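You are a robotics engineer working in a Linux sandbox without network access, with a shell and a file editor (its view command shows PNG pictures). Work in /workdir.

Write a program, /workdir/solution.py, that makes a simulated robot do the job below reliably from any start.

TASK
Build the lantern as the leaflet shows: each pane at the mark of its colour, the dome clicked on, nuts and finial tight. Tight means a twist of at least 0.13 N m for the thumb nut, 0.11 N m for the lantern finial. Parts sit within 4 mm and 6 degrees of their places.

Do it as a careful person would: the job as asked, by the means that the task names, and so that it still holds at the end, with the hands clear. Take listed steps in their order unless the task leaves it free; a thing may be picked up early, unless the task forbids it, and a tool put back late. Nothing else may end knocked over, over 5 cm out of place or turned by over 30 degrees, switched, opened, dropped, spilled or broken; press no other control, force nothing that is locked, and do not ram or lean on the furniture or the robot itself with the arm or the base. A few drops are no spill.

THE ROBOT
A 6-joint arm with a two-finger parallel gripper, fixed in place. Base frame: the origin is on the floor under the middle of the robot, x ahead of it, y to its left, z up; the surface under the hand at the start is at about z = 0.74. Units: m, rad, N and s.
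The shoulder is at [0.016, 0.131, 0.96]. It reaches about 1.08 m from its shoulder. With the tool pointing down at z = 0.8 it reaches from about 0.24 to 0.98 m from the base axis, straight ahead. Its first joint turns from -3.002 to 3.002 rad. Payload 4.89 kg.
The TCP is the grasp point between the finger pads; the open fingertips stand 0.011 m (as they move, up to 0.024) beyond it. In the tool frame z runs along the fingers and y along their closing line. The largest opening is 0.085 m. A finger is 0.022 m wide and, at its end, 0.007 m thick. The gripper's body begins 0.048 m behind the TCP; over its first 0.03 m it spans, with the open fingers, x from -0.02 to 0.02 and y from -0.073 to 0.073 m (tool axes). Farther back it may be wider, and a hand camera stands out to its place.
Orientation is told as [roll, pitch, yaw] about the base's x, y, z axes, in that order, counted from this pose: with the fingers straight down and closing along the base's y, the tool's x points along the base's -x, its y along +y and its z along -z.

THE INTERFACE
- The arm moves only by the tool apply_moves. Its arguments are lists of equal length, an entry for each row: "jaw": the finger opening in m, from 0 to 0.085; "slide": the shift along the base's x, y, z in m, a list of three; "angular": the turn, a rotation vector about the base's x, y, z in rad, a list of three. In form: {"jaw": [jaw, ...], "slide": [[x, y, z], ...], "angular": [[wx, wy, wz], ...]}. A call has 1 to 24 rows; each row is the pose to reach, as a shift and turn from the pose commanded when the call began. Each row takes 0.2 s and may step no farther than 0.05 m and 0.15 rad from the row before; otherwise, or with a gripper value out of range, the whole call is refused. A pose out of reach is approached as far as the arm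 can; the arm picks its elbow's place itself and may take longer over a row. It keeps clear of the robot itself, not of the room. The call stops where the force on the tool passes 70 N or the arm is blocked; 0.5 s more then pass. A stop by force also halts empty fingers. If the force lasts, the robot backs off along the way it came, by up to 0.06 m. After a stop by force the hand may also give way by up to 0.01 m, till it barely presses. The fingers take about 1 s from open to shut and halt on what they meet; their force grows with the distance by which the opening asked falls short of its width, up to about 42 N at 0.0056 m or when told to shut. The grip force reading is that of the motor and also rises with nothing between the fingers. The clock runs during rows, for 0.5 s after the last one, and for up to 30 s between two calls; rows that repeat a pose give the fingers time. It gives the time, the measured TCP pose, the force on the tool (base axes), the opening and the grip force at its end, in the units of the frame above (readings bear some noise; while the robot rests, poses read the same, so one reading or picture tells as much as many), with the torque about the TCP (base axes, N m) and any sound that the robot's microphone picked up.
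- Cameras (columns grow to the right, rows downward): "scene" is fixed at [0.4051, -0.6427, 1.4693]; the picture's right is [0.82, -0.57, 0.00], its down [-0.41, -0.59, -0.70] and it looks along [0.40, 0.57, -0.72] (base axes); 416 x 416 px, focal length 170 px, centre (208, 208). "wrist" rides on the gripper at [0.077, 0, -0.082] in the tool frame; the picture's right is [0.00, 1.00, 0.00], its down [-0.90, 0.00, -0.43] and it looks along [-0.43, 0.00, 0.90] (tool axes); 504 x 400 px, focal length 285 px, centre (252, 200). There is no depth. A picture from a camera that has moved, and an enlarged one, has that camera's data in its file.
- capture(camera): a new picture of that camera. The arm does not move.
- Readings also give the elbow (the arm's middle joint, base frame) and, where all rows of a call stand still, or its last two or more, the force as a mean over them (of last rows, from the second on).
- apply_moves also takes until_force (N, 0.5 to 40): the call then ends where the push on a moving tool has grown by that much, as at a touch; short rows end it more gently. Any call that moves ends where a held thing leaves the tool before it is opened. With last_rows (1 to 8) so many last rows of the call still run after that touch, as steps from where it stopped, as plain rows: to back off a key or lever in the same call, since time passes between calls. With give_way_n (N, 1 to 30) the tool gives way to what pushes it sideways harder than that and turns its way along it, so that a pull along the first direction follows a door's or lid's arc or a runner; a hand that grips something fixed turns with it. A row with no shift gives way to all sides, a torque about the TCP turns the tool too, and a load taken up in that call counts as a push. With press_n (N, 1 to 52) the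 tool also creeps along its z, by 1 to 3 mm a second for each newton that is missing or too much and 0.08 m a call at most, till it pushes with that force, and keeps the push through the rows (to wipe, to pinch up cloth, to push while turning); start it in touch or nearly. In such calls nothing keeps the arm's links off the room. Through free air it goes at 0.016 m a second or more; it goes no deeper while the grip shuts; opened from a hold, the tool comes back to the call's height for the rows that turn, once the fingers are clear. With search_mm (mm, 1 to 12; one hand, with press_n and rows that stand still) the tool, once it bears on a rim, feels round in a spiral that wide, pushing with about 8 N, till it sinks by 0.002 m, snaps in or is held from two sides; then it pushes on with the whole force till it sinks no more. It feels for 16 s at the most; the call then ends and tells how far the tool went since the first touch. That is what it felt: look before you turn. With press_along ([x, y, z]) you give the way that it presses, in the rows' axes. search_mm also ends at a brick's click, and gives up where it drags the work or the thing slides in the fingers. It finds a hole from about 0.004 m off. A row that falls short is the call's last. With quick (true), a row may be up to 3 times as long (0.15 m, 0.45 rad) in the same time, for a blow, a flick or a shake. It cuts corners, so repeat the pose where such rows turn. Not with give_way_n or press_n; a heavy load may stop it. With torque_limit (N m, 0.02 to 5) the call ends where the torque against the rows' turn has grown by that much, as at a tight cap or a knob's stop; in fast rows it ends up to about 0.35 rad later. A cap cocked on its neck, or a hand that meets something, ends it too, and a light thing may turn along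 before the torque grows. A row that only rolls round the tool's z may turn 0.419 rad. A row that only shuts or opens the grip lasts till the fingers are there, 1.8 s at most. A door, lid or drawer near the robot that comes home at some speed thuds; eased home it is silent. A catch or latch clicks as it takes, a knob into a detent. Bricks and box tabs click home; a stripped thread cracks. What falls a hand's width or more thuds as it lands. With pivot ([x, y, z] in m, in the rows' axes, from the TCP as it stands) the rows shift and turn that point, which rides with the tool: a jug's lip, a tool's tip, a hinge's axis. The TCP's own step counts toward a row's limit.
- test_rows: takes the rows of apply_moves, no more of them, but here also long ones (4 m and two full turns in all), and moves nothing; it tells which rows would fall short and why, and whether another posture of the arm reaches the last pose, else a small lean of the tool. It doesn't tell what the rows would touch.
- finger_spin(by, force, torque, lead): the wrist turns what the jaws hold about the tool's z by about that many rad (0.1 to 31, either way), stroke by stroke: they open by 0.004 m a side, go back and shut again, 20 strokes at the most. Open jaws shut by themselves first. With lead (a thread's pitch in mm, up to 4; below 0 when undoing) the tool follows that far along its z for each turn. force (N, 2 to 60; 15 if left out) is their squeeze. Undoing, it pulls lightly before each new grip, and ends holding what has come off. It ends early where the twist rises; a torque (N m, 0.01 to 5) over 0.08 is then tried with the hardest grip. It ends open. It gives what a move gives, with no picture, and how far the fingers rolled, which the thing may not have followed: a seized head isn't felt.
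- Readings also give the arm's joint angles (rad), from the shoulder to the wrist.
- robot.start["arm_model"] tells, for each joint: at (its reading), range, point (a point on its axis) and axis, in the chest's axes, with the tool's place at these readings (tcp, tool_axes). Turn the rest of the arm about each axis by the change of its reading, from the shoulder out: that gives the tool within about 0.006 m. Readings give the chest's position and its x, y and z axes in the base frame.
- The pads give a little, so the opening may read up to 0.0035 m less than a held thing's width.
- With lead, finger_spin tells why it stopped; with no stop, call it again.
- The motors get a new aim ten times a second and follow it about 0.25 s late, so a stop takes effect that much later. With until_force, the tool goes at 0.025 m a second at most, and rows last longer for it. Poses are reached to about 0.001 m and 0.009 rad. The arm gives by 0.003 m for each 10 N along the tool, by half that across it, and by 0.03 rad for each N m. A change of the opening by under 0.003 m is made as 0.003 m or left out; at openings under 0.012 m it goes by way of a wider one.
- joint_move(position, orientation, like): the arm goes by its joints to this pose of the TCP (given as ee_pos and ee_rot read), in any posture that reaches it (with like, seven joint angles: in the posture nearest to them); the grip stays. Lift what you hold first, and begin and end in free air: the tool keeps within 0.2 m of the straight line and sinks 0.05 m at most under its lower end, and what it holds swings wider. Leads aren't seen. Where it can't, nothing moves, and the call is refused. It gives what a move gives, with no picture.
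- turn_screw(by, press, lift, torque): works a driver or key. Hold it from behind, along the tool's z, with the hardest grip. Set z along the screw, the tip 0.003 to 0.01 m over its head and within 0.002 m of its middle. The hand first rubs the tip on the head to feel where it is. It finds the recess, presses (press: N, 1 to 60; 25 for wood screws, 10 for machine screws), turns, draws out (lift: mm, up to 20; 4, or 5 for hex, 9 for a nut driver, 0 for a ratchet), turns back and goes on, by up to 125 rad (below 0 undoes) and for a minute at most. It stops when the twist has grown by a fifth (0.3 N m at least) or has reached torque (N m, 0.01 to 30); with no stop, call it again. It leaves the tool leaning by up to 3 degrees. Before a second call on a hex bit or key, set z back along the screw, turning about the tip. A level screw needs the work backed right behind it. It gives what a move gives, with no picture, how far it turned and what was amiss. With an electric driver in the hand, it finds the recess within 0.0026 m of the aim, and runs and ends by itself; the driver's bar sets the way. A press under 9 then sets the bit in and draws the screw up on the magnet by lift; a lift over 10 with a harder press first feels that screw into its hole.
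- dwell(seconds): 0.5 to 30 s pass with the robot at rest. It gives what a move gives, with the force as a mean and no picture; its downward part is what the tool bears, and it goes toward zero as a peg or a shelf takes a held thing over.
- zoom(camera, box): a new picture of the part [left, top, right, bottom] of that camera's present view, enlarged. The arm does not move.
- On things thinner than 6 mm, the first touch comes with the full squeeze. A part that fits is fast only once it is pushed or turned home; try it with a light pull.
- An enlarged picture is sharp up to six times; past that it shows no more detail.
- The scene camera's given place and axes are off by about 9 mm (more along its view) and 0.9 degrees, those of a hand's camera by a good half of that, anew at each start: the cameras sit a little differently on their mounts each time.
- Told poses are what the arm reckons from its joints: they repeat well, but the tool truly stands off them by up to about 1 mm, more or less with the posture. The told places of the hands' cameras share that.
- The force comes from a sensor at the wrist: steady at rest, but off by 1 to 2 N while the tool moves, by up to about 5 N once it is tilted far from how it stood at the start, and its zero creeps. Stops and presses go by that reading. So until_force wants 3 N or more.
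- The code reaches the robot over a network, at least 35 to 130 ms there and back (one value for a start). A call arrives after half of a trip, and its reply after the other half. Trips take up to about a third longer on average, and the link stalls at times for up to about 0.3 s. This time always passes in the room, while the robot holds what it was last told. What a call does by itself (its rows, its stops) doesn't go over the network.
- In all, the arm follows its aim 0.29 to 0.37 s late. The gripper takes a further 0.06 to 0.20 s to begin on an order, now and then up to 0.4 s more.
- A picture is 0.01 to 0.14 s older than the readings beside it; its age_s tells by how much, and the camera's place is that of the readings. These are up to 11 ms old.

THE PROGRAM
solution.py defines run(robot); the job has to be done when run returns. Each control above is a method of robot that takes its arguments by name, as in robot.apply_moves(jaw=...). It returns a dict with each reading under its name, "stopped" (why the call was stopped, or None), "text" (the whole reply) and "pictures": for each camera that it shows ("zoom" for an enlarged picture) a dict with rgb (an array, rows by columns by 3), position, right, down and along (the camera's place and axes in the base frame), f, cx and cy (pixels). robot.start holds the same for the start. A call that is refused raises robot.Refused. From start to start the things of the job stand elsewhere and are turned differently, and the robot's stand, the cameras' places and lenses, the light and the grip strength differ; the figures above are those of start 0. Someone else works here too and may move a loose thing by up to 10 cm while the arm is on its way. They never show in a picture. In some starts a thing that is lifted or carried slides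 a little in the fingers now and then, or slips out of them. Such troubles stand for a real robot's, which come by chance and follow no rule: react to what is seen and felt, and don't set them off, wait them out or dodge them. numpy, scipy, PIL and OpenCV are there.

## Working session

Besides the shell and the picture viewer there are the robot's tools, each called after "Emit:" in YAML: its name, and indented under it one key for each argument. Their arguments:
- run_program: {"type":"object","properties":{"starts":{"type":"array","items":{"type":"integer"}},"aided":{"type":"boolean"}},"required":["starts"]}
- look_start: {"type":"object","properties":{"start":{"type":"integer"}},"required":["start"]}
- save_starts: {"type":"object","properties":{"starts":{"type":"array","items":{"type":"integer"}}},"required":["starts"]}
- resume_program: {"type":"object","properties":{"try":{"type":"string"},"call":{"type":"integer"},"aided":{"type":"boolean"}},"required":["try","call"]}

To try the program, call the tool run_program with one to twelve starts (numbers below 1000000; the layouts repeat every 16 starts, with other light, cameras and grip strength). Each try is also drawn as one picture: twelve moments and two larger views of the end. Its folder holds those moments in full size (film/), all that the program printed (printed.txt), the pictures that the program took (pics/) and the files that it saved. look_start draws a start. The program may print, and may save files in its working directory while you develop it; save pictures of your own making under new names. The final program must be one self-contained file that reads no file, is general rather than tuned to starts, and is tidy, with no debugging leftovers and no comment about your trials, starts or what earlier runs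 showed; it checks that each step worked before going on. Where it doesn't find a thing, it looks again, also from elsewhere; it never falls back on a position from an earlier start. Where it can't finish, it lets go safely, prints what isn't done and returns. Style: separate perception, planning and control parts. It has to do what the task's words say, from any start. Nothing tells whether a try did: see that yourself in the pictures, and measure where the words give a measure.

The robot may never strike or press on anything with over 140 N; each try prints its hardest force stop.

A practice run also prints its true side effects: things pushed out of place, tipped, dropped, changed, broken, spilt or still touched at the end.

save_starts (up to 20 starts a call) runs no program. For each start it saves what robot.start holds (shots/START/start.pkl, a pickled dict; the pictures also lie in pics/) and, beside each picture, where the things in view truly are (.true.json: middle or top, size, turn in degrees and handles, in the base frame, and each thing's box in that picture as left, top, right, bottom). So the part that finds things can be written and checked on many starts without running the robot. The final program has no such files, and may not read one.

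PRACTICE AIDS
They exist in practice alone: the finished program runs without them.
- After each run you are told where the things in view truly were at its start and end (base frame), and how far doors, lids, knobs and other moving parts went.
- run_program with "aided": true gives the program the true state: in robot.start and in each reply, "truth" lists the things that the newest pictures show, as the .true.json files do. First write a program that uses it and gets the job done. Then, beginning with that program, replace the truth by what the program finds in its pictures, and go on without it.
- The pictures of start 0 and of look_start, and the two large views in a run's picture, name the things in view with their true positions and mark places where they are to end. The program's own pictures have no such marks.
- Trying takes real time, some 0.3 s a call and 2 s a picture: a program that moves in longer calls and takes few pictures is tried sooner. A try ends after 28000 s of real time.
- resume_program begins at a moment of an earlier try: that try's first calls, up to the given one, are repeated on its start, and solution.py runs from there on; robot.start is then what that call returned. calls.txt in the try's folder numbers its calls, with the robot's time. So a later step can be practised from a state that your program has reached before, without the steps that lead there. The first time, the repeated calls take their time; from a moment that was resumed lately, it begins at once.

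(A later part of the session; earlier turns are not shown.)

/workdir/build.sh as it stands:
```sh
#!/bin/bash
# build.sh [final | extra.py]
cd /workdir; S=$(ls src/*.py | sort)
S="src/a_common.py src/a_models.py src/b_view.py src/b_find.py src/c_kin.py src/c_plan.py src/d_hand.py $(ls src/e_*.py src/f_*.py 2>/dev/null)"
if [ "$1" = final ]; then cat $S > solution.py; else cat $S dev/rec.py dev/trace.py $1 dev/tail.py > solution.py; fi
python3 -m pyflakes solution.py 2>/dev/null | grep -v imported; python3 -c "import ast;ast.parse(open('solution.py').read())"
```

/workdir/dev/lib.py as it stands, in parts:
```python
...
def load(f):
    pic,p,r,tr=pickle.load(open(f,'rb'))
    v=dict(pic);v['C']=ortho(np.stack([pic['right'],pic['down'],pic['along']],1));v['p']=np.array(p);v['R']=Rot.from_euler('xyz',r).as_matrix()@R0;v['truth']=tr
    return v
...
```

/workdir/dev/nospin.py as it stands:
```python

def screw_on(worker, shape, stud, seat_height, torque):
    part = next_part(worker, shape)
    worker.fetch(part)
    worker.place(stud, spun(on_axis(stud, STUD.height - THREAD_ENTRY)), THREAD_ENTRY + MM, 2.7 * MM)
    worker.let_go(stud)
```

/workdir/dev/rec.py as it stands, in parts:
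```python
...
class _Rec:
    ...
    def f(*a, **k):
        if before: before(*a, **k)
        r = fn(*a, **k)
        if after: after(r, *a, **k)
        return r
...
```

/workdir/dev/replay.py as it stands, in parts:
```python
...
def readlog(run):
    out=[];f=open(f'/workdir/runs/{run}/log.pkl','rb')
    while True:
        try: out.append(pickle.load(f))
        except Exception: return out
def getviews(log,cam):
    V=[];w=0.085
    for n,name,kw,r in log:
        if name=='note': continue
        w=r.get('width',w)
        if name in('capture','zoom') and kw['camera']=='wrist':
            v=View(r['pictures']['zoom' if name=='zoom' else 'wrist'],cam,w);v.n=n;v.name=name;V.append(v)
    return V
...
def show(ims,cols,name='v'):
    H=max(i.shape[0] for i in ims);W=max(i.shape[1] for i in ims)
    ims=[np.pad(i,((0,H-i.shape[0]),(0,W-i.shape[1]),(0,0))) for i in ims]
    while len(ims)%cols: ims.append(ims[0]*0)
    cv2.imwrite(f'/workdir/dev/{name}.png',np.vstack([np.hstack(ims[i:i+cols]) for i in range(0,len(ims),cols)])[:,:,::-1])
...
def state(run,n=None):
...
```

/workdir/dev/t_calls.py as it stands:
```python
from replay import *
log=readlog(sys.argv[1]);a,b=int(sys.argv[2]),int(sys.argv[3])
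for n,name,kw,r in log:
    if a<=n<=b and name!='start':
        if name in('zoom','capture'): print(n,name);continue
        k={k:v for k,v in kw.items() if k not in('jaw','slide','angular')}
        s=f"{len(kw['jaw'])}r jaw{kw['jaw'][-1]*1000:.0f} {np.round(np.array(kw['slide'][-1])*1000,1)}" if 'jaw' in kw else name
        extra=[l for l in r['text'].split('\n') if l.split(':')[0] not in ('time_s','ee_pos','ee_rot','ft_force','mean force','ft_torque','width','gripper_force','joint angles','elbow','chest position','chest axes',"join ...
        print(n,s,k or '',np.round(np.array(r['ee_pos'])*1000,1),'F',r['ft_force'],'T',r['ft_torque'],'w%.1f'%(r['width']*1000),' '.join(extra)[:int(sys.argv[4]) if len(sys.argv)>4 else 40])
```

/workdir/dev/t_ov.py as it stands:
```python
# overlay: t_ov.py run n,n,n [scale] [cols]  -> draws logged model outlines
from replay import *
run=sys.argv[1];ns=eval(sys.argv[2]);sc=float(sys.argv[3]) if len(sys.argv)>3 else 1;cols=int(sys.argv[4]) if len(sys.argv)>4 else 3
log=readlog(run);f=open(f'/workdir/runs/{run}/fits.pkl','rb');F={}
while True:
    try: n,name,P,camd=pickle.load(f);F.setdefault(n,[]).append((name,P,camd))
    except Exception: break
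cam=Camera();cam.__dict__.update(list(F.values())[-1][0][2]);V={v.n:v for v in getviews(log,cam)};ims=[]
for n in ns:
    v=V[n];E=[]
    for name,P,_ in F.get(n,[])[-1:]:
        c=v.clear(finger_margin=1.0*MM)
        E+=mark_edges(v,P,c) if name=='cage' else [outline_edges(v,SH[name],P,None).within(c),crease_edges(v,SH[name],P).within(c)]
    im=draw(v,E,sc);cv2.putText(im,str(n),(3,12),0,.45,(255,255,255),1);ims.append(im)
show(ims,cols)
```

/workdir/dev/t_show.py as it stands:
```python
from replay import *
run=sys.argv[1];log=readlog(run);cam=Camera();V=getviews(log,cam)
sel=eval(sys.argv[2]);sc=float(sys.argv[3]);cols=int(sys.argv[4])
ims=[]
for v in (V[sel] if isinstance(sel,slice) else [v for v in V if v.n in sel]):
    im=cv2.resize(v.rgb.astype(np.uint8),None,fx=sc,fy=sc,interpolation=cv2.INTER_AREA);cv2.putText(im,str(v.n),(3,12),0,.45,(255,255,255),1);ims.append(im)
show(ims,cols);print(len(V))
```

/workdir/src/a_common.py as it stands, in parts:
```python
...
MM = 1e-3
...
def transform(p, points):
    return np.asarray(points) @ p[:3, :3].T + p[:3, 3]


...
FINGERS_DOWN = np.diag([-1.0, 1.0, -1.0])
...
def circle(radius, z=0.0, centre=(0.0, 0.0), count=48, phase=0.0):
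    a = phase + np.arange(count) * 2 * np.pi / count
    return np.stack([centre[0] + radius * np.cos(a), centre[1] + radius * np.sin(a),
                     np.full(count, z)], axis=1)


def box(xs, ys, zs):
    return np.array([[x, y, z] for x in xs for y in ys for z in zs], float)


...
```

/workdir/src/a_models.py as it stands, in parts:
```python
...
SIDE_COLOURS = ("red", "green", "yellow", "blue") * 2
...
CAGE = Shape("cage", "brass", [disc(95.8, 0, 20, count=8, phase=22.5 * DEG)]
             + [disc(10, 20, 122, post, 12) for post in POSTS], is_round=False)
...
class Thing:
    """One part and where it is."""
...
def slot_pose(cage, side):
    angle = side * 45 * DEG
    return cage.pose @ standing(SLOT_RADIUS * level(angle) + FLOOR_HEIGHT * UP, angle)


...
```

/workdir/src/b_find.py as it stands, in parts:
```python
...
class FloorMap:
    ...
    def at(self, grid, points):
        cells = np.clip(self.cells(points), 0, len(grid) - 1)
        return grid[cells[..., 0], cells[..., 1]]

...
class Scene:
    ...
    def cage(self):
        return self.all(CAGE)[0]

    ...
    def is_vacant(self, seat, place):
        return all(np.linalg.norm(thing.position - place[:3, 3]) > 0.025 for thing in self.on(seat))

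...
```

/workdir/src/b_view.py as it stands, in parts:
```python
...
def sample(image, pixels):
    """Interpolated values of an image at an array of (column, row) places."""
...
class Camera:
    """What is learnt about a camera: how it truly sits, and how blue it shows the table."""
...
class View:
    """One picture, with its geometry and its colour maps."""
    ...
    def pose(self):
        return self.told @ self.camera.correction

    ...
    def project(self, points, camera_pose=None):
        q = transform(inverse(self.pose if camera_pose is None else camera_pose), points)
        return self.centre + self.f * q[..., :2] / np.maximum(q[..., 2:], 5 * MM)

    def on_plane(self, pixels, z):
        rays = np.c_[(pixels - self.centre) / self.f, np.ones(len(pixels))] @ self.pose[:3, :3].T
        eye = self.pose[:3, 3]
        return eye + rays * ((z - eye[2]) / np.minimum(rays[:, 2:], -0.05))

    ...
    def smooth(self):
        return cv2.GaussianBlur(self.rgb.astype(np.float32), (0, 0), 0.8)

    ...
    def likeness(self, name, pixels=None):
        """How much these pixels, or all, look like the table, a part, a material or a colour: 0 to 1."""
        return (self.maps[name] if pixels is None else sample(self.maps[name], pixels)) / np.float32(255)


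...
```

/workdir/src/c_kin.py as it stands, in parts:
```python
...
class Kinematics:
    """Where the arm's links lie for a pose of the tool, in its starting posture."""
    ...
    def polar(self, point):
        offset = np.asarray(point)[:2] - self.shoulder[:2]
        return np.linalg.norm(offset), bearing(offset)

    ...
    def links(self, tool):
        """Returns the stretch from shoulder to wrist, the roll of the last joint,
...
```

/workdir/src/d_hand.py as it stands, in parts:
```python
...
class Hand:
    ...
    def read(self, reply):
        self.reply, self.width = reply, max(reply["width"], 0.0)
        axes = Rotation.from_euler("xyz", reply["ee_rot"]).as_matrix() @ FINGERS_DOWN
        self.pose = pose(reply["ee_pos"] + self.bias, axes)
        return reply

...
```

View /workdir/dev/v.png

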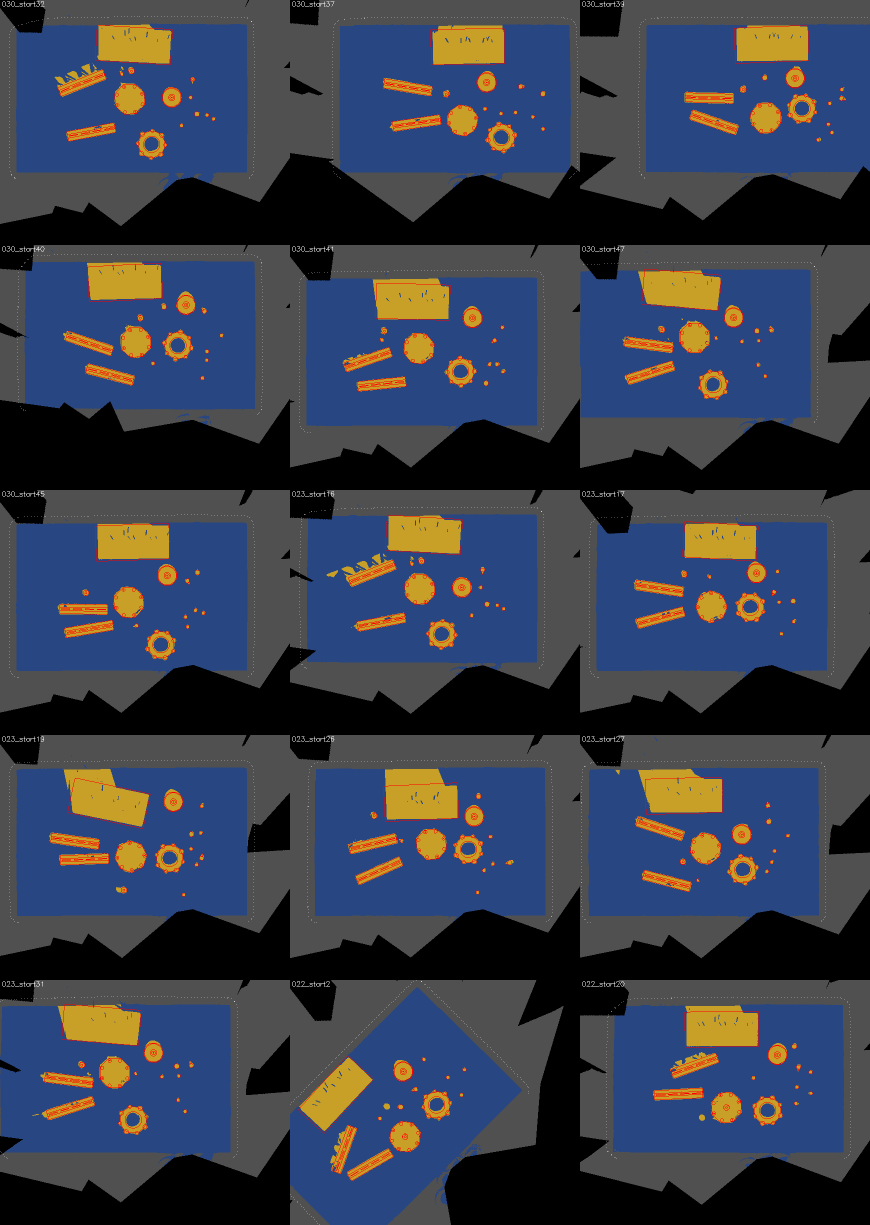

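```bash
cd /workdir && ./build.sh dev/nospin.py
```

```text
(no output)
```

Emit:
run_program:
  starts: [54,55,60,62,63]
  aided: true

```text
start 54: the program ran to its end; ended at 759 s after 424 calls; force stops 0; side effects: lantern pane is still touched; picture: runs/032_start54/film.png
truly, at the start (base frame, m): lantern cage middle [0.52, 0.344, 0.807], turned -174.0 degrees; lantern pane middle [0.502, 0.742, 0.798], turned -13.0 degrees; lantern pane middle [0.486, 0.672, 0.798], turned -13.0 degrees; lantern pane middle [0.469, 0.602, 0.798], turned -13.0 degrees; lantern pane middle [0.453, 0.531, 0.798], turned -13.0 degrees; lantern pane middle [0.66, 0.777, 0.798], turned -8.0 degrees; lantern pane middle [0.65, 0.705, 0.798], turned -8.0 degrees; lantern pane middle [0.639, 0.634, 0.798], turned -8.0 degrees; lantern pane middle [0.629, 0.563, 0.798], turned -8.0 degrees; candle holder middle [0.767, 0.527, 0.774], turned -44.0 degrees; lantern crown middle [0.631, 0.137, 0.75], turned -88.0 degrees; lantern bead middle [0.793, -0.004, 0.752], turned -42.0 degrees; thumb nut middle [0.468, 0.1, 0.751], turned -39.0 degrees; thumb nut middle [0.665, -0.071, 0.751], turned -36.0 degrees; thumb nut middle [0.671, 0.0, 0.751], turned 39.0 degrees; thumb nut middle [0.744, -0.06, 0.751], turned -132.0 degrees
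truly, at the end (base frame, m): lantern cage middle [0.519, 0.345, 0.807], turned -174.0 degrees; lantern pane middle [0.446, 0.338, 0.81], turned 6.0 degrees; lantern pane middle [0.577, 0.298, 0.81], turned -39.0 degrees; lantern pane middle [0.526, 0.271, 0.81], turned -84.0 degrees; lantern pane middle [0.498, 0.588, 1.119], turned 25.0 degrees; lantern pane middle [0.513, 0.419, 0.81], turned -84.0 degrees; lantern pane middle [0.593, 0.352, 0.81], turned 6.0 degrees; candle holder middle [0.519, 0.345, 0.794], turned -67.0 degrees; short candle middle [0.519, 0.344, 0.839], turned 25.0 degrees; lantern crown middle [0.631, 0.137, 0.75], turned -88.0 degrees; lantern dome middle [0.815, 0.171, 0.804], turned -100.0 degrees; pane holder middle [0.476, 0.635, 0.755], turned -104.0 degrees; pane holder middle [0.645, 0.67, 0.755], turned -98.0 degrees
Stopped: the blue pane does not go in. Not done: pane 8, crown, thumb nut 1, thumb nut 2, thumb nut 3, thumb nut 4, dome, bead, finial.
While clearing away: the blue pane does not go in.

start 55: the program ran to its end; ended at 1060 s after 553 calls; force stops 0; side effects: none; picture: runs/032_start55/film.png
truly, at the start (base frame, m): lantern cage middle [0.61, 0.025, 0.807], turned -177.0 degrees; lantern pane middle [0.619, 0.437, 0.798], turned -19.0 degrees; lantern pane middle [0.596, 0.369, 0.798], turned -19.0 degrees; lantern pane middle [0.572, 0.301, 0.798], turned -19.0 degrees; lantern pane middle [0.549, 0.233, 0.798], turned -19.0 degrees; lantern pane middle [0.734, 0.471, 0.798], turned -2.0 degrees; lantern pane middle [0.732, 0.399, 0.798], turned -2.0 degrees; lantern pane middle [0.73, 0.327, 0.798], turned -2.0 degrees; lantern pane middle [0.728, 0.255, 0.798], turned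 -2.0 degrees; candle holder middle [0.781, 0.16, 0.774], turned -162.0 degrees; short candle middle [0.782, -0.432, 0.769], turned 125.0 degrees; lantern crown middle [0.667, -0.193, 0.75], turned -84.0 degrees; thumb nut middle [0.523, -0.373, 0.751], turned 103.0 degrees; lantern dome middle [0.847, -0.151, 0.804], turned -99.0 degrees; lantern finial middle [0.725, -0.437, 0.752], turned -143.0 degrees; pane holder middle [0.584, 0.335, 0.755], turned -109.0 degrees
truly, at the end (base frame, m): thumb nut middle [0.573, -0.351, 0.751], turned -83.0 degrees; thumb nut middle [0.698, -0.36, 0.751], turned -76.0 degrees; thumb nut middle [0.413, -0.421, 0.751], turned -33.0 degrees; lantern dome middle [0.847, -0.151, 0.804], turned -99.0 degrees; lantern finial middle [0.725, -0.437, 0.752], turned -143.0 degrees
Stopped: the thumb nut does not go in. Not done: thumb nut 2, thumb nut 3, thumb nut 4, dome, bead, finial.

start 60: the program ran to its end; ended at 934 s after 499 calls; force stops 0; side effects: none; picture: runs/032_start60/film.png
truly, at the start (base frame, m): lantern cage middle [0.35, 0.558, 0.807], turned -129.0 degrees; lantern pane middle [-0.035, 0.725, 0.798], turned 61.0 degrees; lantern pane middle [0.028, 0.69, 0.798], turned 61.0 degrees; lantern pane middle [0.091, 0.656, 0.798], turned 61.0 degrees; lantern pane middle [0.154, 0.621, 0.798], turned 61.0 degrees; lantern pane middle [0.089, 0.892, 0.798], turned 37.0 degrees; lantern pane middle [0.133, 0.835, 0.798], turned 37.0 degrees; lantern pane middle [0.176, 0.777, 0.798], turned 37.0 degrees; lantern pane middle [0.219, 0.72, 0.798], turned 37.0 degrees; candle holder middle [0.407, 0.888, 0.774], turned 74.0 degrees; short candle middle [0.276, 0.387, 0.769],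 turned 47.0 degrees; lantern crown middle [0.543, 0.4, 0.75], turned 40.0 degrees; lantern bead middle [0.757, 0.175, 0.752], turned -9.0 degrees; thumb nut middle [0.512, 0.19, 0.751], turned 89.0 degrees; thumb nut middle [0.61, 0.292, 0.751], turned -24.0 degrees; thumb nut middle [0.739, 0.384, 0.751], turned -78.0 degrees
truly, at the end (base frame, m): lantern cage middle [0.349, 0.557, 0.807], turned -129.0 degrees; lantern pane middle [0.407, 0.511, 0.81], turned -39.0 degrees; lantern pane middle [0.302, 0.5, 0.81], turned -129.0 degrees; lantern pane middle [0.356, 0.483, 0.81], turned -84.0 degrees; lantern crown middle [0.349, 0.558, 0.872], turned -129.0 degrees; lantern bead middle [0.35, 0.558, 0.974], turned 42.0 degrees; thumb nut middle [0.372, 0.635, 0.882], turned -176.0 degrees; thumb nut middle [0.271, 0.58, 0.882], turned 148.0 degrees; thumb nut middle [0.427, 0.534, 0.882], turned -88.0 degrees; thumb nut middle [0.326, 0.479, 0.882], turned -75.0 degrees; lantern dome middle [0.349, 0.558, 0.931], turned -38.0 degrees; lantern finial middle [0.349, 0.558, 1.009], turned 80.0 degrees

start 62: the program ran to its end; ended at 868 s after 501 calls; force stops 0; side effects: none; picture: runs/032_start62/film.png
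truly, at the start (base frame, m): lantern cage middle [0.385, 0.463, 0.807], turned -42.0 degrees; lantern pane middle [0.09, 0.742, 0.798], turned 48.0 degrees; lantern pane middle [0.143, 0.694, 0.798], turned 48.0 degrees; lantern pane middle [0.197, 0.645, 0.798], turned 48.0 degrees; lantern pane middle [0.25, 0.597, 0.798], turned 48.0 degrees; lantern pane middle [0.263, 0.86, 0.798], turned 35.0 degrees; lantern pane middle [0.304, 0.801, 0.798], turned 35.0 degrees; lantern pane middle [0.345, 0.742, 0.798], turned 35.0 degrees; lantern pane middle [0.386, 0.682, 0.798], turned 35.0 degrees; candle holder middle [0.562, 0.567, 0.774], turned 29.0 degrees; short candle middle [0.532, 0.617, 0.769], turned -153.0 degrees; lantern crown middle [0.501, 0.253, 0.75], turned 17.0 degrees; lantern dome middle [0.76, 0.425, 0.804], turned 122.0 degrees; pane holder middle [0.17, 0.669, 0.755], turned -42.0 degrees
truly, at the end (base frame, m): lantern cage middle [0.385, 0.463, 0.807], turned -42.0 degrees; lantern pane middle [0.39, 0.389, 0.81], turned -88.0 degrees; lantern pane middle [0.335, 0.408, 0.81], turned -133.0 degrees; lantern pane middle [0.44, 0.413, 0.81], turned -43.0 degrees; lantern crown middle [0.385, 0.462, 0.872], turned 48.0 degrees; lantern bead middle [0.386, 0.462, 0.974], turned 45.0 degrees; thumb nut middle [0.309, 0.491, 0.882], turned 104.0 degrees; thumb nut middle [0.413, 0.539, 0.882], turned 24.0 degrees; thumb nut middle [0.358, 0.387, 0.882], turned 48.0 degrees; thumb nut middle [0.462, 0.435, 0.882], turned -115.0 degrees; lantern dome middle [0.385, 0.462, 0.931], turned 155.0 degrees; lantern finial middle [0.385, 0.462, 1.009], turned -150.0 degrees

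start 63: the program ran to its end; ended at 841 s after 404 calls; force stops 0; side effects: none; picture: runs/032_start63/film.png
truly, at the start (base frame, m): lantern cage middle [0.761, 0.45, 0.807], turned 90.0 degrees; lantern pane middle [0.52, 0.819, 0.798], turned 18.0 degrees; lantern pane middle [0.541, 0.75, 0.798], turned 18.0 degrees; lantern pane middle [0.563, 0.681, 0.798], turned 18.0 degrees; lantern pane middle [0.585, 0.613, 0.798], turned 18.0 degrees; lantern pane middle [0.735, 0.832, 0.798], turned -8.0 degrees; lantern pane middle [0.725, 0.761, 0.798], turned -8.0 degrees; lantern pane middle [0.716, 0.69, 0.798], turned -8.0 degrees; lantern pane middle [0.706, 0.618, 0.798], turned -8.0 degrees; lantern crown middle [0.48, 0.339, 0.75], turned 37.0 degrees; thumb nut middle [0.53, 0.027, 0.751], turned -143.0 degrees; thumb nut middle [0.598, 0.069, 0.751], turned -167.0 degrees; thumb nut middle [0.739, 0.166, 0.751], turned -80.0 degrees; lantern dome middle [0.883, 0.217, 0.804], turned -5.0 degrees; lantern finial middle [0.814, -0.006, 0.752], turned 15.0 degrees
truly, at the end (base frame, m): lantern cage middle [0.734, 0.435, 0.807], turned 92.0 degrees; lantern pane middle [0.52, 0.819, 0.798], turned 18.0 degrees; lantern pane middle [0.733, 0.51, 0.81], turned -88.0 degrees; lantern pane middle [0.684, 0.381, 0.81], turned -133.0 degrees; lantern pane middle [0.66, 0.432, 0.81], turned 2.0 degrees; lantern pane middle [0.735, 0.832, 0.798], turned -8.0 degrees; lantern pane middle [0.725, 0.761, 0.798], turned -8.0 degrees; lantern pane middle [0.585, 0.612, 0.798], turned 18.0 degrees; lantern pane middle [0.68, 0.485, 0.81], turned -43.0 degrees; lantern crown middle [0.48, 0.339, 0.75], turned 37.0 degrees; lantern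 dome middle [0.883, 0.217, 0.804], turned -5.0 degrees; pane holder middle [0.552, 0.716, 0.755], turned -72.0 degrees
Stopped: the red pane does not go in. Not done: pane 4, pane 5, pane 6, pane 7, pane 8, crown, thumb nut 1, thumb nut 2, thumb nut 3, thumb nut 4, dome, bead, finial.
```

```bash
cd /workdir/runs; awk '/pane 8/,0' 032_start54/trace.txt | cut -c1-150 | head -60
```

```text
[258] --- t=490 [(10, 'pane 8')]
[258]   grasp blue pane [0.66  0.776 0.748] lean 30 w 4
[261]   refit rack [ 1.5 11.6  0. ] r[ 0.  0. -0.] 1.00 2033
[261]   grasp blue pane [0.661 0.788 0.748] lean 30 w 4
[263]   refit rack [-0.3 -1.8  0. ] r[ 0.  0. -0.] 1.00 1844
[267]      true-held [ 8.2 -0.3 -5.1] tilt 0 yaw -0.2
[270]   refit rack [-0.1 -0.2  0. ] r[0. 0. 0.] 1.00 195
[271]      true-held [ 8.1 -0.3 -5.5] tilt 0 yaw 0.1
[274]   lower 20.4 [1.3 0.2 0.4]
[277]   refit rack [-0.2 -0.1  0. ] r[0. 0. 0.] 0.99 184
[278]      true-held [ 7.9 -0.6 -5.3] tilt 1 yaw 0.5
[281]   lower 20.3 [0.4 0.4 0.4]
[282]     stop: stopped in row 10: it sank and bears again, or is held from two sides; the commanded pose  [ 1.   -0.11  6.94]
[282]   press (8,) {'search_mm': 4} '' [451.5 536.7 864.8] [ 1.   -0.11  6.94]
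[285]   lower 18.1 [ 1.   1.3 -0.6]
[288]   refit rack [-0.4  0.9  0. ] r[ 0.   0.  -0.1] 0.95 111
[290]   refit rack [ 0.8 -0.4  0. ] r[0.  0.  0.1] 0.81 157
[291]      true-held [ 9.  -0.2 -6.9] tilt 4 yaw 0.3
[294]   lower 18.4 [1.  1.1 1. ]
[295]     stop: stopped in row 10: it sank and bears again, or is held from two sides; the commanded pose  [1.26 0.75 6.98]
[295]   press (8,) {'search_mm': 4} '' [453.4 541.8 860.8] [1.26 0.75 6.98]
[298]   lower 15.4 [1.4 1.2 0. ]
[301]   refit rack [-1.4 -0.5  0. ] r[ 0.   0.  -0.1] 0.95 106
[301] TROUBLE the blue pane does not go in
[303]   refit rack [ 0.8 -0.2  0. ] r[0. 0. 0.] 0.81 156
[304]      true-held [ 9.5 -0.9 -9.6] tilt 8 yaw 0.3
[306]   lower 16.2 [1.8 1.  1.2]
[309]   refit rack [-0.3 -1.   0. ] r[ 0.   0.  -0.1] 0.99 192
[310]      true-held [10.  -1.1 -8.9] tilt 8 yaw 0.2
[313]   lower 16.3 [0.9 0.8 0.7]
[316]   refit rack [-0.5  1.2  0. ] r[ 0.   0.  -0.1] 0.91 107
[318]   refit rack [1.1 0.3 0. ] r[0.  0.  0.1] 0.80 152
[319]      true-held [10.5 -1.  -9.4] tilt 7 yaw 0.5
[321]   lower 16.1 [0.4 0.6 0.8]
[324]   refit rack [-1.2 -0.3  0. ] r[ 0.  0. -0.] 0.96 109
[324] TROUBLE the blue pane does not go in
[326]   refit rack [ 0.6 -0.9  0. ] r[0.  0.  0.1] 0.82 159
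[327]      true-held [ 9.8 -0.2 -9.2] tilt 8 yaw -0.4
[330]   lower 16.4 [1.  0.8 0.2]
[333]   refit rack [-0.2 -0.3  0. ] r[ 0.   0.  -0.2] 0.99 194
[334]      true-held [10.  -0.8 -9.5] tilt 8 yaw -0.4
[337]   lower 16.5 [1.2 0.9 0.7]
[340]   refit rack [-0.8  1.1  0. ] r[ 0.   0.  -0.1] 0.94 108
[342]   refit rack [1.2 0.2 0. ] r[0.  0.  0.1] 0.81 158
[343]      true-held [10.3 -0.5 -9.6] tilt 8 yaw -0.4
[346]   lower 16.3 [1.4 1.2 0.5]
[349]   refit rack [-1.2  0.   0. ] r[ 0.   0.  -0.1] 0.94 108
[349] TROUBLE the blue pane does not go in
[351]   refit rack [ 0.9 -1.1  0. ] r[0. 0. 0.] 0.99 192
[352]      true-held [10.2 -1.3 -9.6] tilt 7 yaw 0.4
[355]   lower 16.6 [1.1 0.4 0.5]
[358]   refit rack [-0.1  0.1  0. ] r[0. 0. 0.] 0.99 191
[359]      true-held [10.  -1.2 -9.4] tilt 7 yaw 0.5
[362]   lower 16.4 [1.4 0.9 0.6]
[365]   refit rack [-1.1  1.1  0. ] r[ 0.   0.  -0.1] 0.97 112
[367]   refit rack [ 0.9 -1.3  0. ] r[0.  0.  0.1] 0.99 178
[368]      true-held [ 9.8 -1.1 -8.9] tilt 8 yaw -0.3
[370]   lower 16.7 [1.5 0.4 0.9]
[373]   refit rack [-0.8  1.   0. ] r[ 0.   0.  -0.1] 0.95 109
[373] TROUBLE the blue pane does not go in
```

```bash
cd /workdir/runs && awk '/thumb nut 1/,0' 032_start55/trace.txt | cut -c1-150 | head -50; echo; awk '/pane 4/,0' 032_start63/trace.txt | cut -c1-150 | head -50
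```

```text
[307] --- t=591 [(12, 'thumb nut 1')]
[307]   grasp thumb nut [ 0.48 -0.29  0.74] lean 0 w 20
[310]   refit thumb nut [-0.4  0.   0. ] r[0. 0. 0.] 0.95 356
[317]   hold thumb nut [-1.2 -0.2 -0. ] r[ 0. -0. -0.] 0.80 290 w19.4
[317]      true-held [ 0.6 -0.1 -0.9] tilt 0 yaw -22.0
[319] TROUBLE a part slipped out of the fingers
[322]   refit thumb nut [0. 0. 0.] r[0. 0. 0.] 0.00 0
[322]   shows thumb nut False
[324]   refit thumb nut [0. 0. 0.] r[0. 0. 0.] 0.00 0
[324]   shows thumb nut False
[324]   SEARCH thumb nut
[332]   found thumb nut [ 0.537 -0.24   0.75 ] upright False
[332]   grasp thumb nut [ 0.537 -0.24   0.75 ] lean 45 w 20
[335]   refit thumb nut [-1.2 -0.8  0. ] r[-0.  -0.   1.4] 0.94 303
[342]   hold thumb nut [-0.2 -0.  -0. ] r[ 0.   0.1 -0. ] 0.79 270 w20.1
[342]      true-held [ 0.3 -0.  -1.2] tilt 90 yaw -17.1
[345]   hold thumb nut [0.4 0.  0.2] r[-0.  -0.1 -0. ] 0.81 277 w20.1
[345]      true-held [-0.6 -0.5  1. ] tilt 1 yaw -17.9
[349]   lower 0.3 [0.7 2.7 1.7]
[351] TROUBLE the arm stopped short (None)
[352]   grasp thumb nut [ 0.422 -0.17   0.74 ] lean 0 w 20
[355]   refit thumb nut [0.5 0.  0. ] r[0. 0. 0.] 0.94 349
[362]   hold thumb nut [ 1.  -0.3  0. ] r[-0.  0. -0.] 0.94 351 w19.8
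[362]      true-held [ 0.1 -0.8 -0.3] tilt 0 yaw -17.8
[365]   refit stud [-0.4 -1.   0. ] r[0. 0. 0.] 0.97 59
[367]   hold thumb nut [ 0.  -0.  -0.2] r[ 0. -0. -0.] 0.94 350 w19.8
[367]      true-held [-0.7 -0.5  0.4] tilt 1 yaw -18.4
[369]   lower 0.7 [ 0.5  1.4 -0.4]
[371] --- t=702 [(13, 'thumb nut 2')]
[371]   grasp thumb nut [ 0.524 -0.373  0.74 ] lean 0 w 20
[374]   refit thumb nut [-0.1  0.1  0. ] r[0. 0. 0.] 0.93 348
[381]   hold thumb nut [-0.  -0.2  0. ] r[ 0.  -0.1  0. ] 0.87 315 w19.4
[381]      true-held [-0.8 -0.6 -0.1] tilt 0 yaw 14.1
[383] TROUBLE a part slipped out of the fingers
[386]   refit thumb nut [2.4 2.6 0. ] r[0. 0. 0.] 0.14 55
[386]   shows thumb nut False
[388]   refit thumb nut [-0.4  2.3  0. ] r[0. 0. 0.] 0.17 66
[388]   shows thumb nut False
[388]   SEARCH thumb nut
[396]   found thumb nut [ 0.513 -0.362  0.75 ] upright False
[396]   grasp thumb nut [ 0.513 -0.362  0.75 ] lean 45 w 20
[400]   refit thumb nut [ 0.4 -0.3  0. ] r[-0.   0.  -0.4] 0.98 314
[407]   hold thumb nut [ 0.6 -0.1  0. ] r[ 0.   0.1 -0. ] 0.79 272 w20.1
[407]      true-held [ 1.3 -0.4  1. ] tilt 90 yaw -0.3
[410]   hold thumb nut [-0.  -0.   0.1] r[ 0. -0.  0.] 0.81 279 w20.1
[410]      true-held [-0.5 -0.7  0.8] tilt 0 yaw 18.7
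[414]   lower 0.1 [1.2 2.5 0.9]
[416]   grasp thumb nut [ 0.414 -0.421  0.74 ] lean 0 w 20
[419]   refit thumb nut [ 0.8 -1.   0. ] r[0. 0. 0.] 0.88 330
[426]   hold thumb nut [0.7 0.  0. ] r[ 0. -0. -0.] 0.88 362 w19.8

[185] --- t=344 [(6, 'pane 4')]
[185]   grasp red pane [0.542 0.751 0.749] lean 0 w 4
[188]   refit rack [ 0.2 -1.8  0. ] r[0.  0.  0.1] 1.00 121
[194]      true-held [-0.8  0.5  0.7] tilt 0 yaw -0.2
[197]   refit cage [-0.2  0.2  0. ] r[ 0.   0.  -0.1] 0.82 219
[198]      true-held [0.3 0.2 1. ] tilt 0 yaw -0.3
[202]   lower -0.4 [0.5 0.5 0.6]
[206]   shows red pane False
[208]   shows red pane False
[210]   shows red pane False
[210]   SEARCH red pane
[238] TROUBLE the red pane is nowhere to be seen
[238]   grasp red pane [0.716 0.69  0.749] lean 15 w 4
[241]   refit rack [-0.3 -1.5  0. ] r[ 0.  0. -0.] 1.00 101
[247]      true-held [-1.3 -0.   0.8] tilt 0 yaw -0.4
[250]   refit rack [-0.2  0.1  0. ] r[ 0.  0. -0.] 1.00 127
[251]      true-held [-1.  -0.1  0.3] tilt 0 yaw 0.5
[254]   lower -0.5 [ 1.6 -0.6  0.6]
[256]   grasp red pane [0.585 0.612 0.749] lean 0 w 4
[259]   refit rack [0.1 0.6 0. ] r[ 0.   0.  -0.1] 0.95 71
[265]      true-held [0.5 0.8 1.1] tilt 0 yaw -0.3
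[268]   refit cage [0.1 0.1 0. ] r[0. 0. 0.] 0.82 221
[269]      true-held [1.2 0.7 0.6] tilt 0 yaw -0.4
[271]   lower 100.2 [ 0.9 -0.9  0.7]
[274]   refit cage [-0.3 -0.1  0. ] r[ 0.  0. -0.] 0.83 218
[275]      true-held [1.3 0.9 0.9] tilt 0 yaw -0.4
[278]   lower 100.3 [ 1.  -0.7  0.8]
[280]   press (8,) {'search_mm': 4} '' [733.5 508.8 962.3] [-0.32 -0.29  3.72]
[282]   lower 99.9 [ 0.2 -0.4  0.8]
[285]   refit cage [ 0.3 -0.   0. ] r[ 0.  0. -0.] 0.85 259
[287]   refit cage [-0.   0.1  0. ] r[0. 0. 0.] 0.82 221
[288]      true-held [0.8 0.4 0.7] tilt 1 yaw 0.4
[291]   lower 99.9 [ 0.5 -0.7  0.1]
[293]   press (8,) {'search_mm': 4} '' [732.6 509.1 962.2] [ 0.2  -0.72  2.83]
[295]   lower 99.5 [ 0.8 -0.7  1. ]
[298]   refit cage [ 0.2 -0.3  0. ] r[0. 0. 0.] 0.83 249
[298] TROUBLE the red pane does not go in
[300]   refit cage [-0.3  0.5  0. ] r[0. 0. 0.] 0.82 216
[301]      true-held [1.2 0.4 1. ] tilt 0 yaw -0.4
[304]   lower 99.7 [ 0.6 -0.7  0.5]
[307]   refit cage [ 0.2 -0.1  0. ] r[ 0.  0. -0.] 0.82 224
[308]      true-held [0.8 0.9 0.8] tilt 0 yaw -0.4
[311]   lower 99.6 [ 0.7 -0.8  0.3]
[313]   press (8,) {'search_mm': 4} '' [734.3 508.2 961.9] [-0.23 -0.83  2.54]
[315]   lower 99.2 [ 1.1 -0.9  0.6]
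[318]   refit cage [-0.5 -0.3  0. ] r[0. 0. 0.] 0.82 246
[320]   refit cage [ 0.  -0.1  0. ] r[ 0.   0.  -0.1] 0.82 216
[321]      true-held [ 0.5 -0.2 -0. ] tilt 0 yaw 0.3
[323]   lower 99.5 [ 1.2 -0.5  0.9]
[325]   press (8,) {'search_mm': 4} '' [731.9 509.3 961.8] [ 0.93 -0.69  3.69]
```

```bash
cd /workdir/runs && awk '/^\[426\]/,0' 032_start55/trace.txt | cut -c1-150 | head -32; cd ../dev; python3 t_calls.py 032_start55 317 320 120;  python3 t_calls.py 032_start55 349 351 120; python3 t_calls.py 032_start55 381 384 120; python3 t_show.py 032_start63 "[206,208,210]" 0.7 3; cp v.png v1.png; python3 t_ov.py 032_start54 "[261,263]" 1 2
```

```text
[426]   hold thumb nut [0.7 0.  0. ] r[ 0. -0. -0.] 0.88 362 w19.8
[426]      true-held [-0.1 -0.8 -0.5] tilt 0 yaw -40.8
[430]   refit stud [ 0.1 -0.5  0. ] r[0. 0. 0.] 0.94 58
[432]   hold thumb nut [-0.   0.1 11.1] r[ 0. -0. -0.] 0.59 201 w19.8
[432]      true-held [  0.9   0.4 -13. ] tilt 1 yaw -38.4
[434]   lower -6.5 [-0.4  0.7 -0.8]
[437]   refit cage [-0.7  0.   0. ] r[0.  0.  0.5] 0.91 32
[439]   refit stud [1.2 0.  0. ] r[0. 0. 0.] 0.96 55
[441]   hold thumb nut [0.  0.1 0. ] r[-0.  0. -0.] 0.55 207 w19.8
[441]      true-held [  0.6  -0.5 -12.8] tilt 1 yaw -38.1
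[444]   lower -7.1 [-0.6  0.7 -1. ]
[447]   refit cage [0.1 0.1 0. ] r[0.  0.  0.1] 0.89 31
[449]   refit stud [-0.2  0.   0. ] r[0. 0. 0.] 0.95 54
[451]   hold thumb nut [ 0.   0.  -0.1] r[-0.  0. -0.] 0.53 200 w19.8
[451]      true-held [  0.5   0.1 -12.9] tilt 1 yaw -37.8
[454]   lower -6.8 [-0.4  0.7 -1.2]
[457]   refit cage [ 1.1 -1.2  0. ] r[ 0.   0.  -1.1] 0.91 32
[457] TROUBLE the thumb nut does not go in
[459]   refit stud [-2.   0.6  0. ] r[0. 0. 0.] 0.98 57
[461]   hold thumb nut [-0.  -0.1  0.2] r[ 0. -0.  0.] 0.62 234 w19.8
[461]      true-held [ -0.3  -0.5 -13.3] tilt 1 yaw -37.8
[464]   lower -6.2 [-0.3  0.8 -0.4]
[467]   refit cage [-0.2  0.5  0. ] r[0.  0.  0.3] 0.97 34
[469]   refit stud [ 0.3 -0.6  0. ] r[0. 0. 0.] 0.95 54
[471]   hold thumb nut [-0.  -0.   0.1] r[ 0. -0. -0.] 0.61 231 w19.8
[471]      true-held [ -0.1  -0.8 -13.3] tilt 1 yaw -38.0
[473]   lower -7.0 [-0.3  0.8 -0.8]
[476]   refit cage [-0.7  0.4  0. ] r[0.  0.  0.5] 0.86 31
[478]   refit stud [1.5 0.2 0. ] r[0. 0. 0.] 0.93 53
[480]   hold thumb nut [-0.1 -0.1  0. ] r[ 0.  -0.1  0. ] 0.60 225 w19.8
[480]      true-held [  0.8  -0.5 -13.1] tilt 1 yaw -37.9
[483]   lower -7.0 [-0.6  0.8 -0.7]
317 zoom
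318 5r jaw0 [ 0.  0. 15.]  [ 478.5 -289.8  780.5] F [-1.0, 0.5, -1.4] T [-0.09, -0.14, -0.03] w19.4 
319 22r jaw0 [204.2 350.6 146.1]  [ 497.  -275.1  926.9] F [-0.6, 0.1, -0.9] T [-0.03, -0.09, -0.01] w0.0 heard: thud stopped in row 7: the held thing left the tool; the commanded pose is now the measured one
320 6r jaw0 [ 0.   0.  72.8]  [ 497.3 -274.9  999.6] F [-0.9, 0.2, -1.0] T [-0.05, -0.12, -0.04] w0.0 
349 16r jaw0 [ -0.    0.4 -11.3] {'until_force': 4.0} [ 414.2 -156.   766.5] F [0.7, 2.7, 1.7] T [-0.2, 0.15, -0.29] w20.1 stopped in row 9: the force on the tool changed by as much as was asked; the commanded pose now lies on the row's line, 
350 2r jaw34 [0. 0. 0.]  [ 414.1 -156.1  766.5] F [1.1, 2.4, 0.7] T [-0.17, 0.21, -0.31] w34.6 
351 5r jaw34 [-9.7 16.6 19.2]  [ 412.4 -153.6  769.6] F [0.6, 2.7, 0.3] T [-0.24, 0.13, -0.3] w34.6 out of reach, approached as far as the arm can: row 2 (row 2: the arm would meet the robot's body; short by 0.014 m and 
381 zoom
382 5r jaw0 [ 0.  0. 15.]  [ 522.2 -372.9  782.5] F [-0.3, 0.5, -1.1] T [-0.1, -0.04, -0.04] w19.4 
383 24r jaw0 [ 52.8 471.8 144.2]  [ 532.8 -353.9  926.4] F [-0.4, 0.3, -0.5] T [-0.05, -0.07, -0.02] w0.0 heard: thud stopped in row 7: the held thing left the tool; the commanded pose is now the measured one
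384 6r jaw0 [ 0.   0.  73.4]  [ 532.8 -353.6  999.9] F [-0.5, 0.7, -0.8] T [-0.11, -0.07, -0.04] w0.0 
87
```

View /workdir/dev/v1.png

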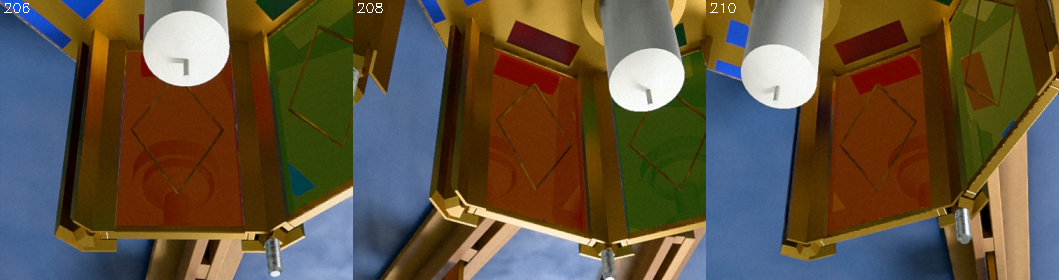

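View /workdir/dev/v.png

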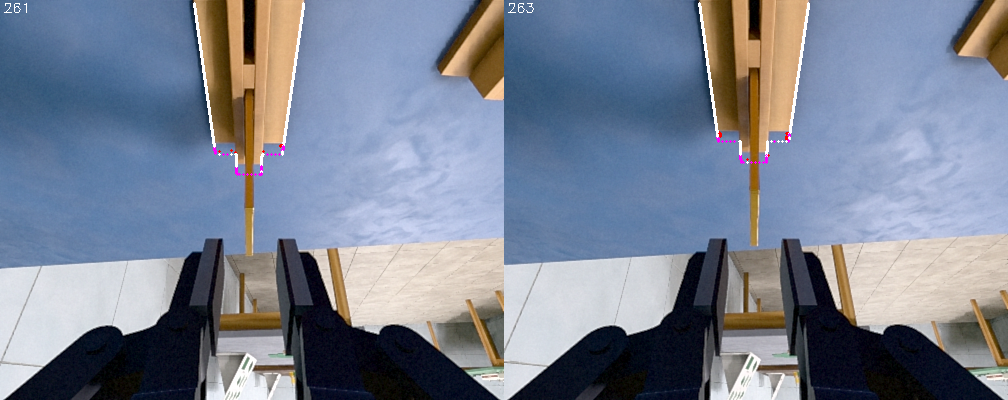

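```bash
cd /workdir/dev && python3 t_ov.py 032_start55 "[426,432]" 0.8 2; python3 t_calls.py 032_start55 351 351 600; cat > t15.py <<'EOF'
from replay import *
log=readlog('032_start55');K=Kinematics(log[0][3])
for n,name,kw,r in log:
    if n in (350,351):
        P=pose(r['ee_pos'],Rotation.from_euler('xyz',r['ee_rot']).as_matrix()@FINGERS_DOWN);print(K.links(P)[2],[round(K.polar(p)[0],3) for p in K.links(P)[2]])
print(log[0][3]['arm_model'].keys())
EOF
python3 t15.py; cat > t16.py <<'EOF'
# collects pane confirm views
from replay import *
import re
out=[]
for run in sorted(os.listdir('../runs')):
    if not re.match('0(23|30|32)',run) or not os.path.exists(f'../runs/{run}/trace.txt'): continue
    L=[(int(m[1]),m[2],m[3]=='True') for m in re.finditer(r'\[(\d+)\]   shows (\w+) pane (\w+)',open(f'../runs/{run}/trace.txt').read())]
    if not L: continue
    log=readlog(run);ns=sorted(int(f.split('_')[-1][:-4]) for f in glob.glob(f'../runs/{run}/state_*.pkl'))
    for n,col,ok in L:
        cam,sc=state(run,n);v=[v for v in getviews([e for e in log if n-2<=e[0]<=n],cam) if v.n==n][0]
        mid=v.on_plane((v.size/2)[None],sc.height+0.07)[0]
        side=min(range(8),key=lambda s:np.linalg.norm(slot_pose(sc.cage,s)[:2,3]-mid[:2]))
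        if np.linalg.norm(slot_pose(sc.cage,side)[:2,3]-mid[:2])>0.05: continue
        occ=[s==side or not sc.is_vacant(sc.cage,slot_pose(sc.cage,s)) for s in range(8)]
        out.append(dict(run=run,n=n,col=col,ok=ok,pic=dict(rgb=v.rgb,f=v.f,cx=v.centre[0],cy=v.centre[1],position=v.told[:3,3],right=v.told[:3,0],down=v.told[:3,1],along=v.told[:3,2]),w=v.opening,cam=dict(cam.__dict__),cage=sc.cage.pose,side=side,occ=occ))
pickle.dump(out,open('panes.pkl','wb'));print(len(out),sum(not o['ok'] for o in out),sum(SIDE_COLOURS[o['side']]!=o['col'] for o in out))
EOF
python3 t16.py
```

```text
351 5r jaw34 [-9.7 16.6 19.2]  [ 412.4 -153.6  769.6] F [0.6, 2.7, 0.3] T [-0.24, 0.13, -0.3] w34.6 out of reach, approached as far as the arm can: row 2 (row 2: the arm would meet the robot's body; short by 0.014 m and 0.0 rad)
[[ 0.3463 -0.1773  1.2194]
 [ 0.1935 -0.0827  0.871 ]
 [ 0.2641  0.0313  0.871 ]
 [ 0.3277 -0.0081  0.9373]] [np.float64(0.337), np.float64(0.157), np.float64(0.206), np.float64(0.268)]
[[ 0.3449 -0.1744  1.223 ]
 [ 0.1921 -0.0809  0.8742]
 [ 0.2621  0.0335  0.8742]
 [ 0.326  -0.0056  0.9404]] [np.float64(0.334), np.float64(0.155), np.float64(0.205), np.float64(0.266)]
dict_keys(['at', 'range', 'point', 'axis', 'slides', 'tcp', 'tool_axes'])
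126 3 0
```

View /workdir/dev/v.png

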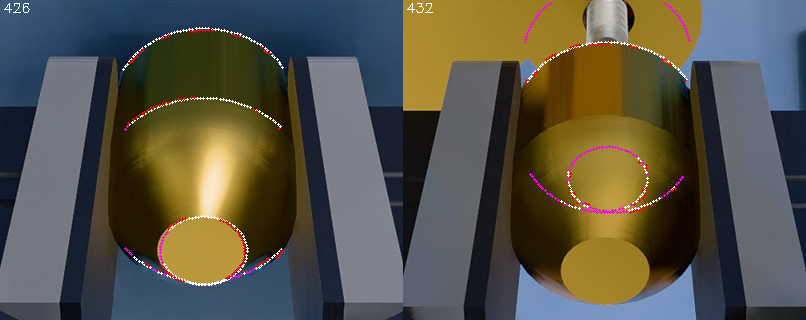

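```bash
cd /workdir/dev && cat > t17.py <<'EOF'
from replay import *
D=pickle.load(open('panes.pkl','rb'));ims=[];rows=[]
for d in D:
    cam=Camera();cam.__dict__.update(d['cam']);v=View(d['pic'],cam,d['w']);at=slot_pose(Thing(CAGE,d['cage']),d['side'])
    face=v.project(transform(at,box([0],np.linspace(-19,19,9),np.linspace(60,90,7))*MM))
    rgb=np.median(sample(v.smooth(),face),axis=0);inside=(at[:3,0]@(v.pose[:3,3]-at[:3,3]))<0
    rows.append((d['col'],inside,round(float(v.likeness(d['col'],face).mean()),2),round(float(v.likeness('table',face).mean()),2),rgb.round().astype(int).tolist(),d['run'][4:],d['n']))
    if rows[-1][2]<0.6: 
        im=cv2.resize(v.rgb,None,fx=.5,fy=.5,interpolation=cv2.INTER_AREA);cv2.putText(im,f"{d['col']} {rows[-1][2]}",(3,12),0,.45,(255,255,255),1);ims.append(im)
for c in ('red','green','yellow','blue'):
    for ins in (True,False):
        R=sorted([r for r in rows if r[0]==c and r[1]==ins],key=lambda r:r[2]);print(c,ins,len(R),[r[2:5] for r in R[:3]],max([r[3] for r in R]+[0]))
show(ims[:12],4)
EOF
python3 t17.py
```

```text
red True 20 [(0.23, 0.0, [104, 41, 2]), (0.25, 0.0, [105, 41, 2]), (0.33, 0.0, [103, 39, 2])] 0.0
red False 13 [(0.91, 0.0, [99, 14, 3]), (0.94, 0.0, [121, 23, 4]), (0.98, 0.0, [110, 9, 36])] 0.0
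green True 16 [(0.88, 0.0, [24, 56, 3]), (0.96, 0.0, [28, 62, 3]), (0.96, 0.0, [21, 89, 21])] 0.0
green False 15 [(0.97, 0.0, [2, 90, 60]), (0.98, 0.0, [3, 114, 64]), (0.98, 0.0, [2, 90, 59])] 0.0
yellow True 16 [(0.98, 0.0, [126, 95, 0]), (0.98, 0.0, [198, 150, 0]), (0.99, 0.0, [191, 148, 0])] 0.0
yellow False 15 [(0.92, 0.0, [198, 139, 8]), (0.94, 0.0, [127, 91, 9]), (0.99, 0.0, [128, 96, 1])] 0.0
blue True 15 [(0.95, 0.02, [15, 48, 142]), (0.95, 0.04, [19, 63, 179]), (0.96, 0.03, [9, 40, 120])] 0.04
blue False 16 [(0.94, 0.04, [3, 54, 144]), (0.95, 0.03, [4, 60, 155]), (0.95, 0.03, [3, 53, 141])] 0.04
```

View /workdir/dev/v.png

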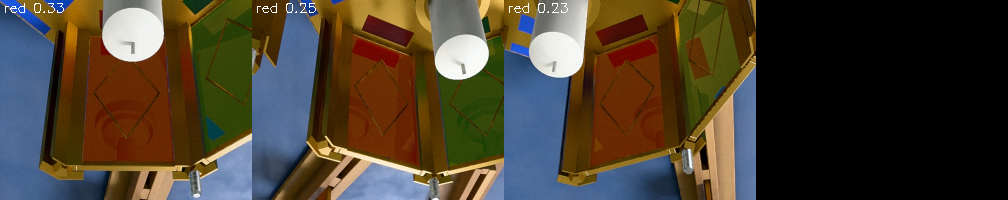

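```bash
cd /workdir/dev && cat > t18.py <<'EOF'
from replay import *
for run in sorted(os.listdir('../runs')):
    if not re.match('0(23|30|32)',run) if (re:=__import__('re')) else 0: continue
    ns=sorted(int(f.split('_')[-1][:-4]) for f in glob.glob(f'../runs/{run}/state_*.pkl'))
    if len(ns)<2: continue
    cam,sc=state(run,ns[1]);f=open(f'../runs/{run}/log.pkl','rb');log=[pickle.load(f) for _ in range(ns[1])]
    V=[v for v in getviews(log,cam) if v.name=='zoom'][:7];H=[]
    for v in V:
        p=sample(v.smooth(),v.project(transform(sc.cage.pose,circle(0.045,0.02))));H.append(np.median((p[:,1]-p[:,2])/np.maximum(p[:,0]-p[:,2],1)))
    print(run[4:],np.round(min(H),2),np.round(max(H),2),end='; ')
EOF
python3 t18.py
```

```text
start16 0.68 0.7; start17 0.7 0.72; start19 0.68 0.69; start26 0.68 0.7; start27 0.69 0.71; start31 0.69 0.69; start32 0.72 0.73; start37 0.69 0.7; start39 0.62 0.63; start40 0.67 0.69; start41 0.68 0.7; start45 0.67 0.7; start47 0.67 0.68; start54 0.65 0.68; start55 0.7 0.7; start60 0.71 0.72; start62 0.7 0.71; start63 0.71 0.72; 
```

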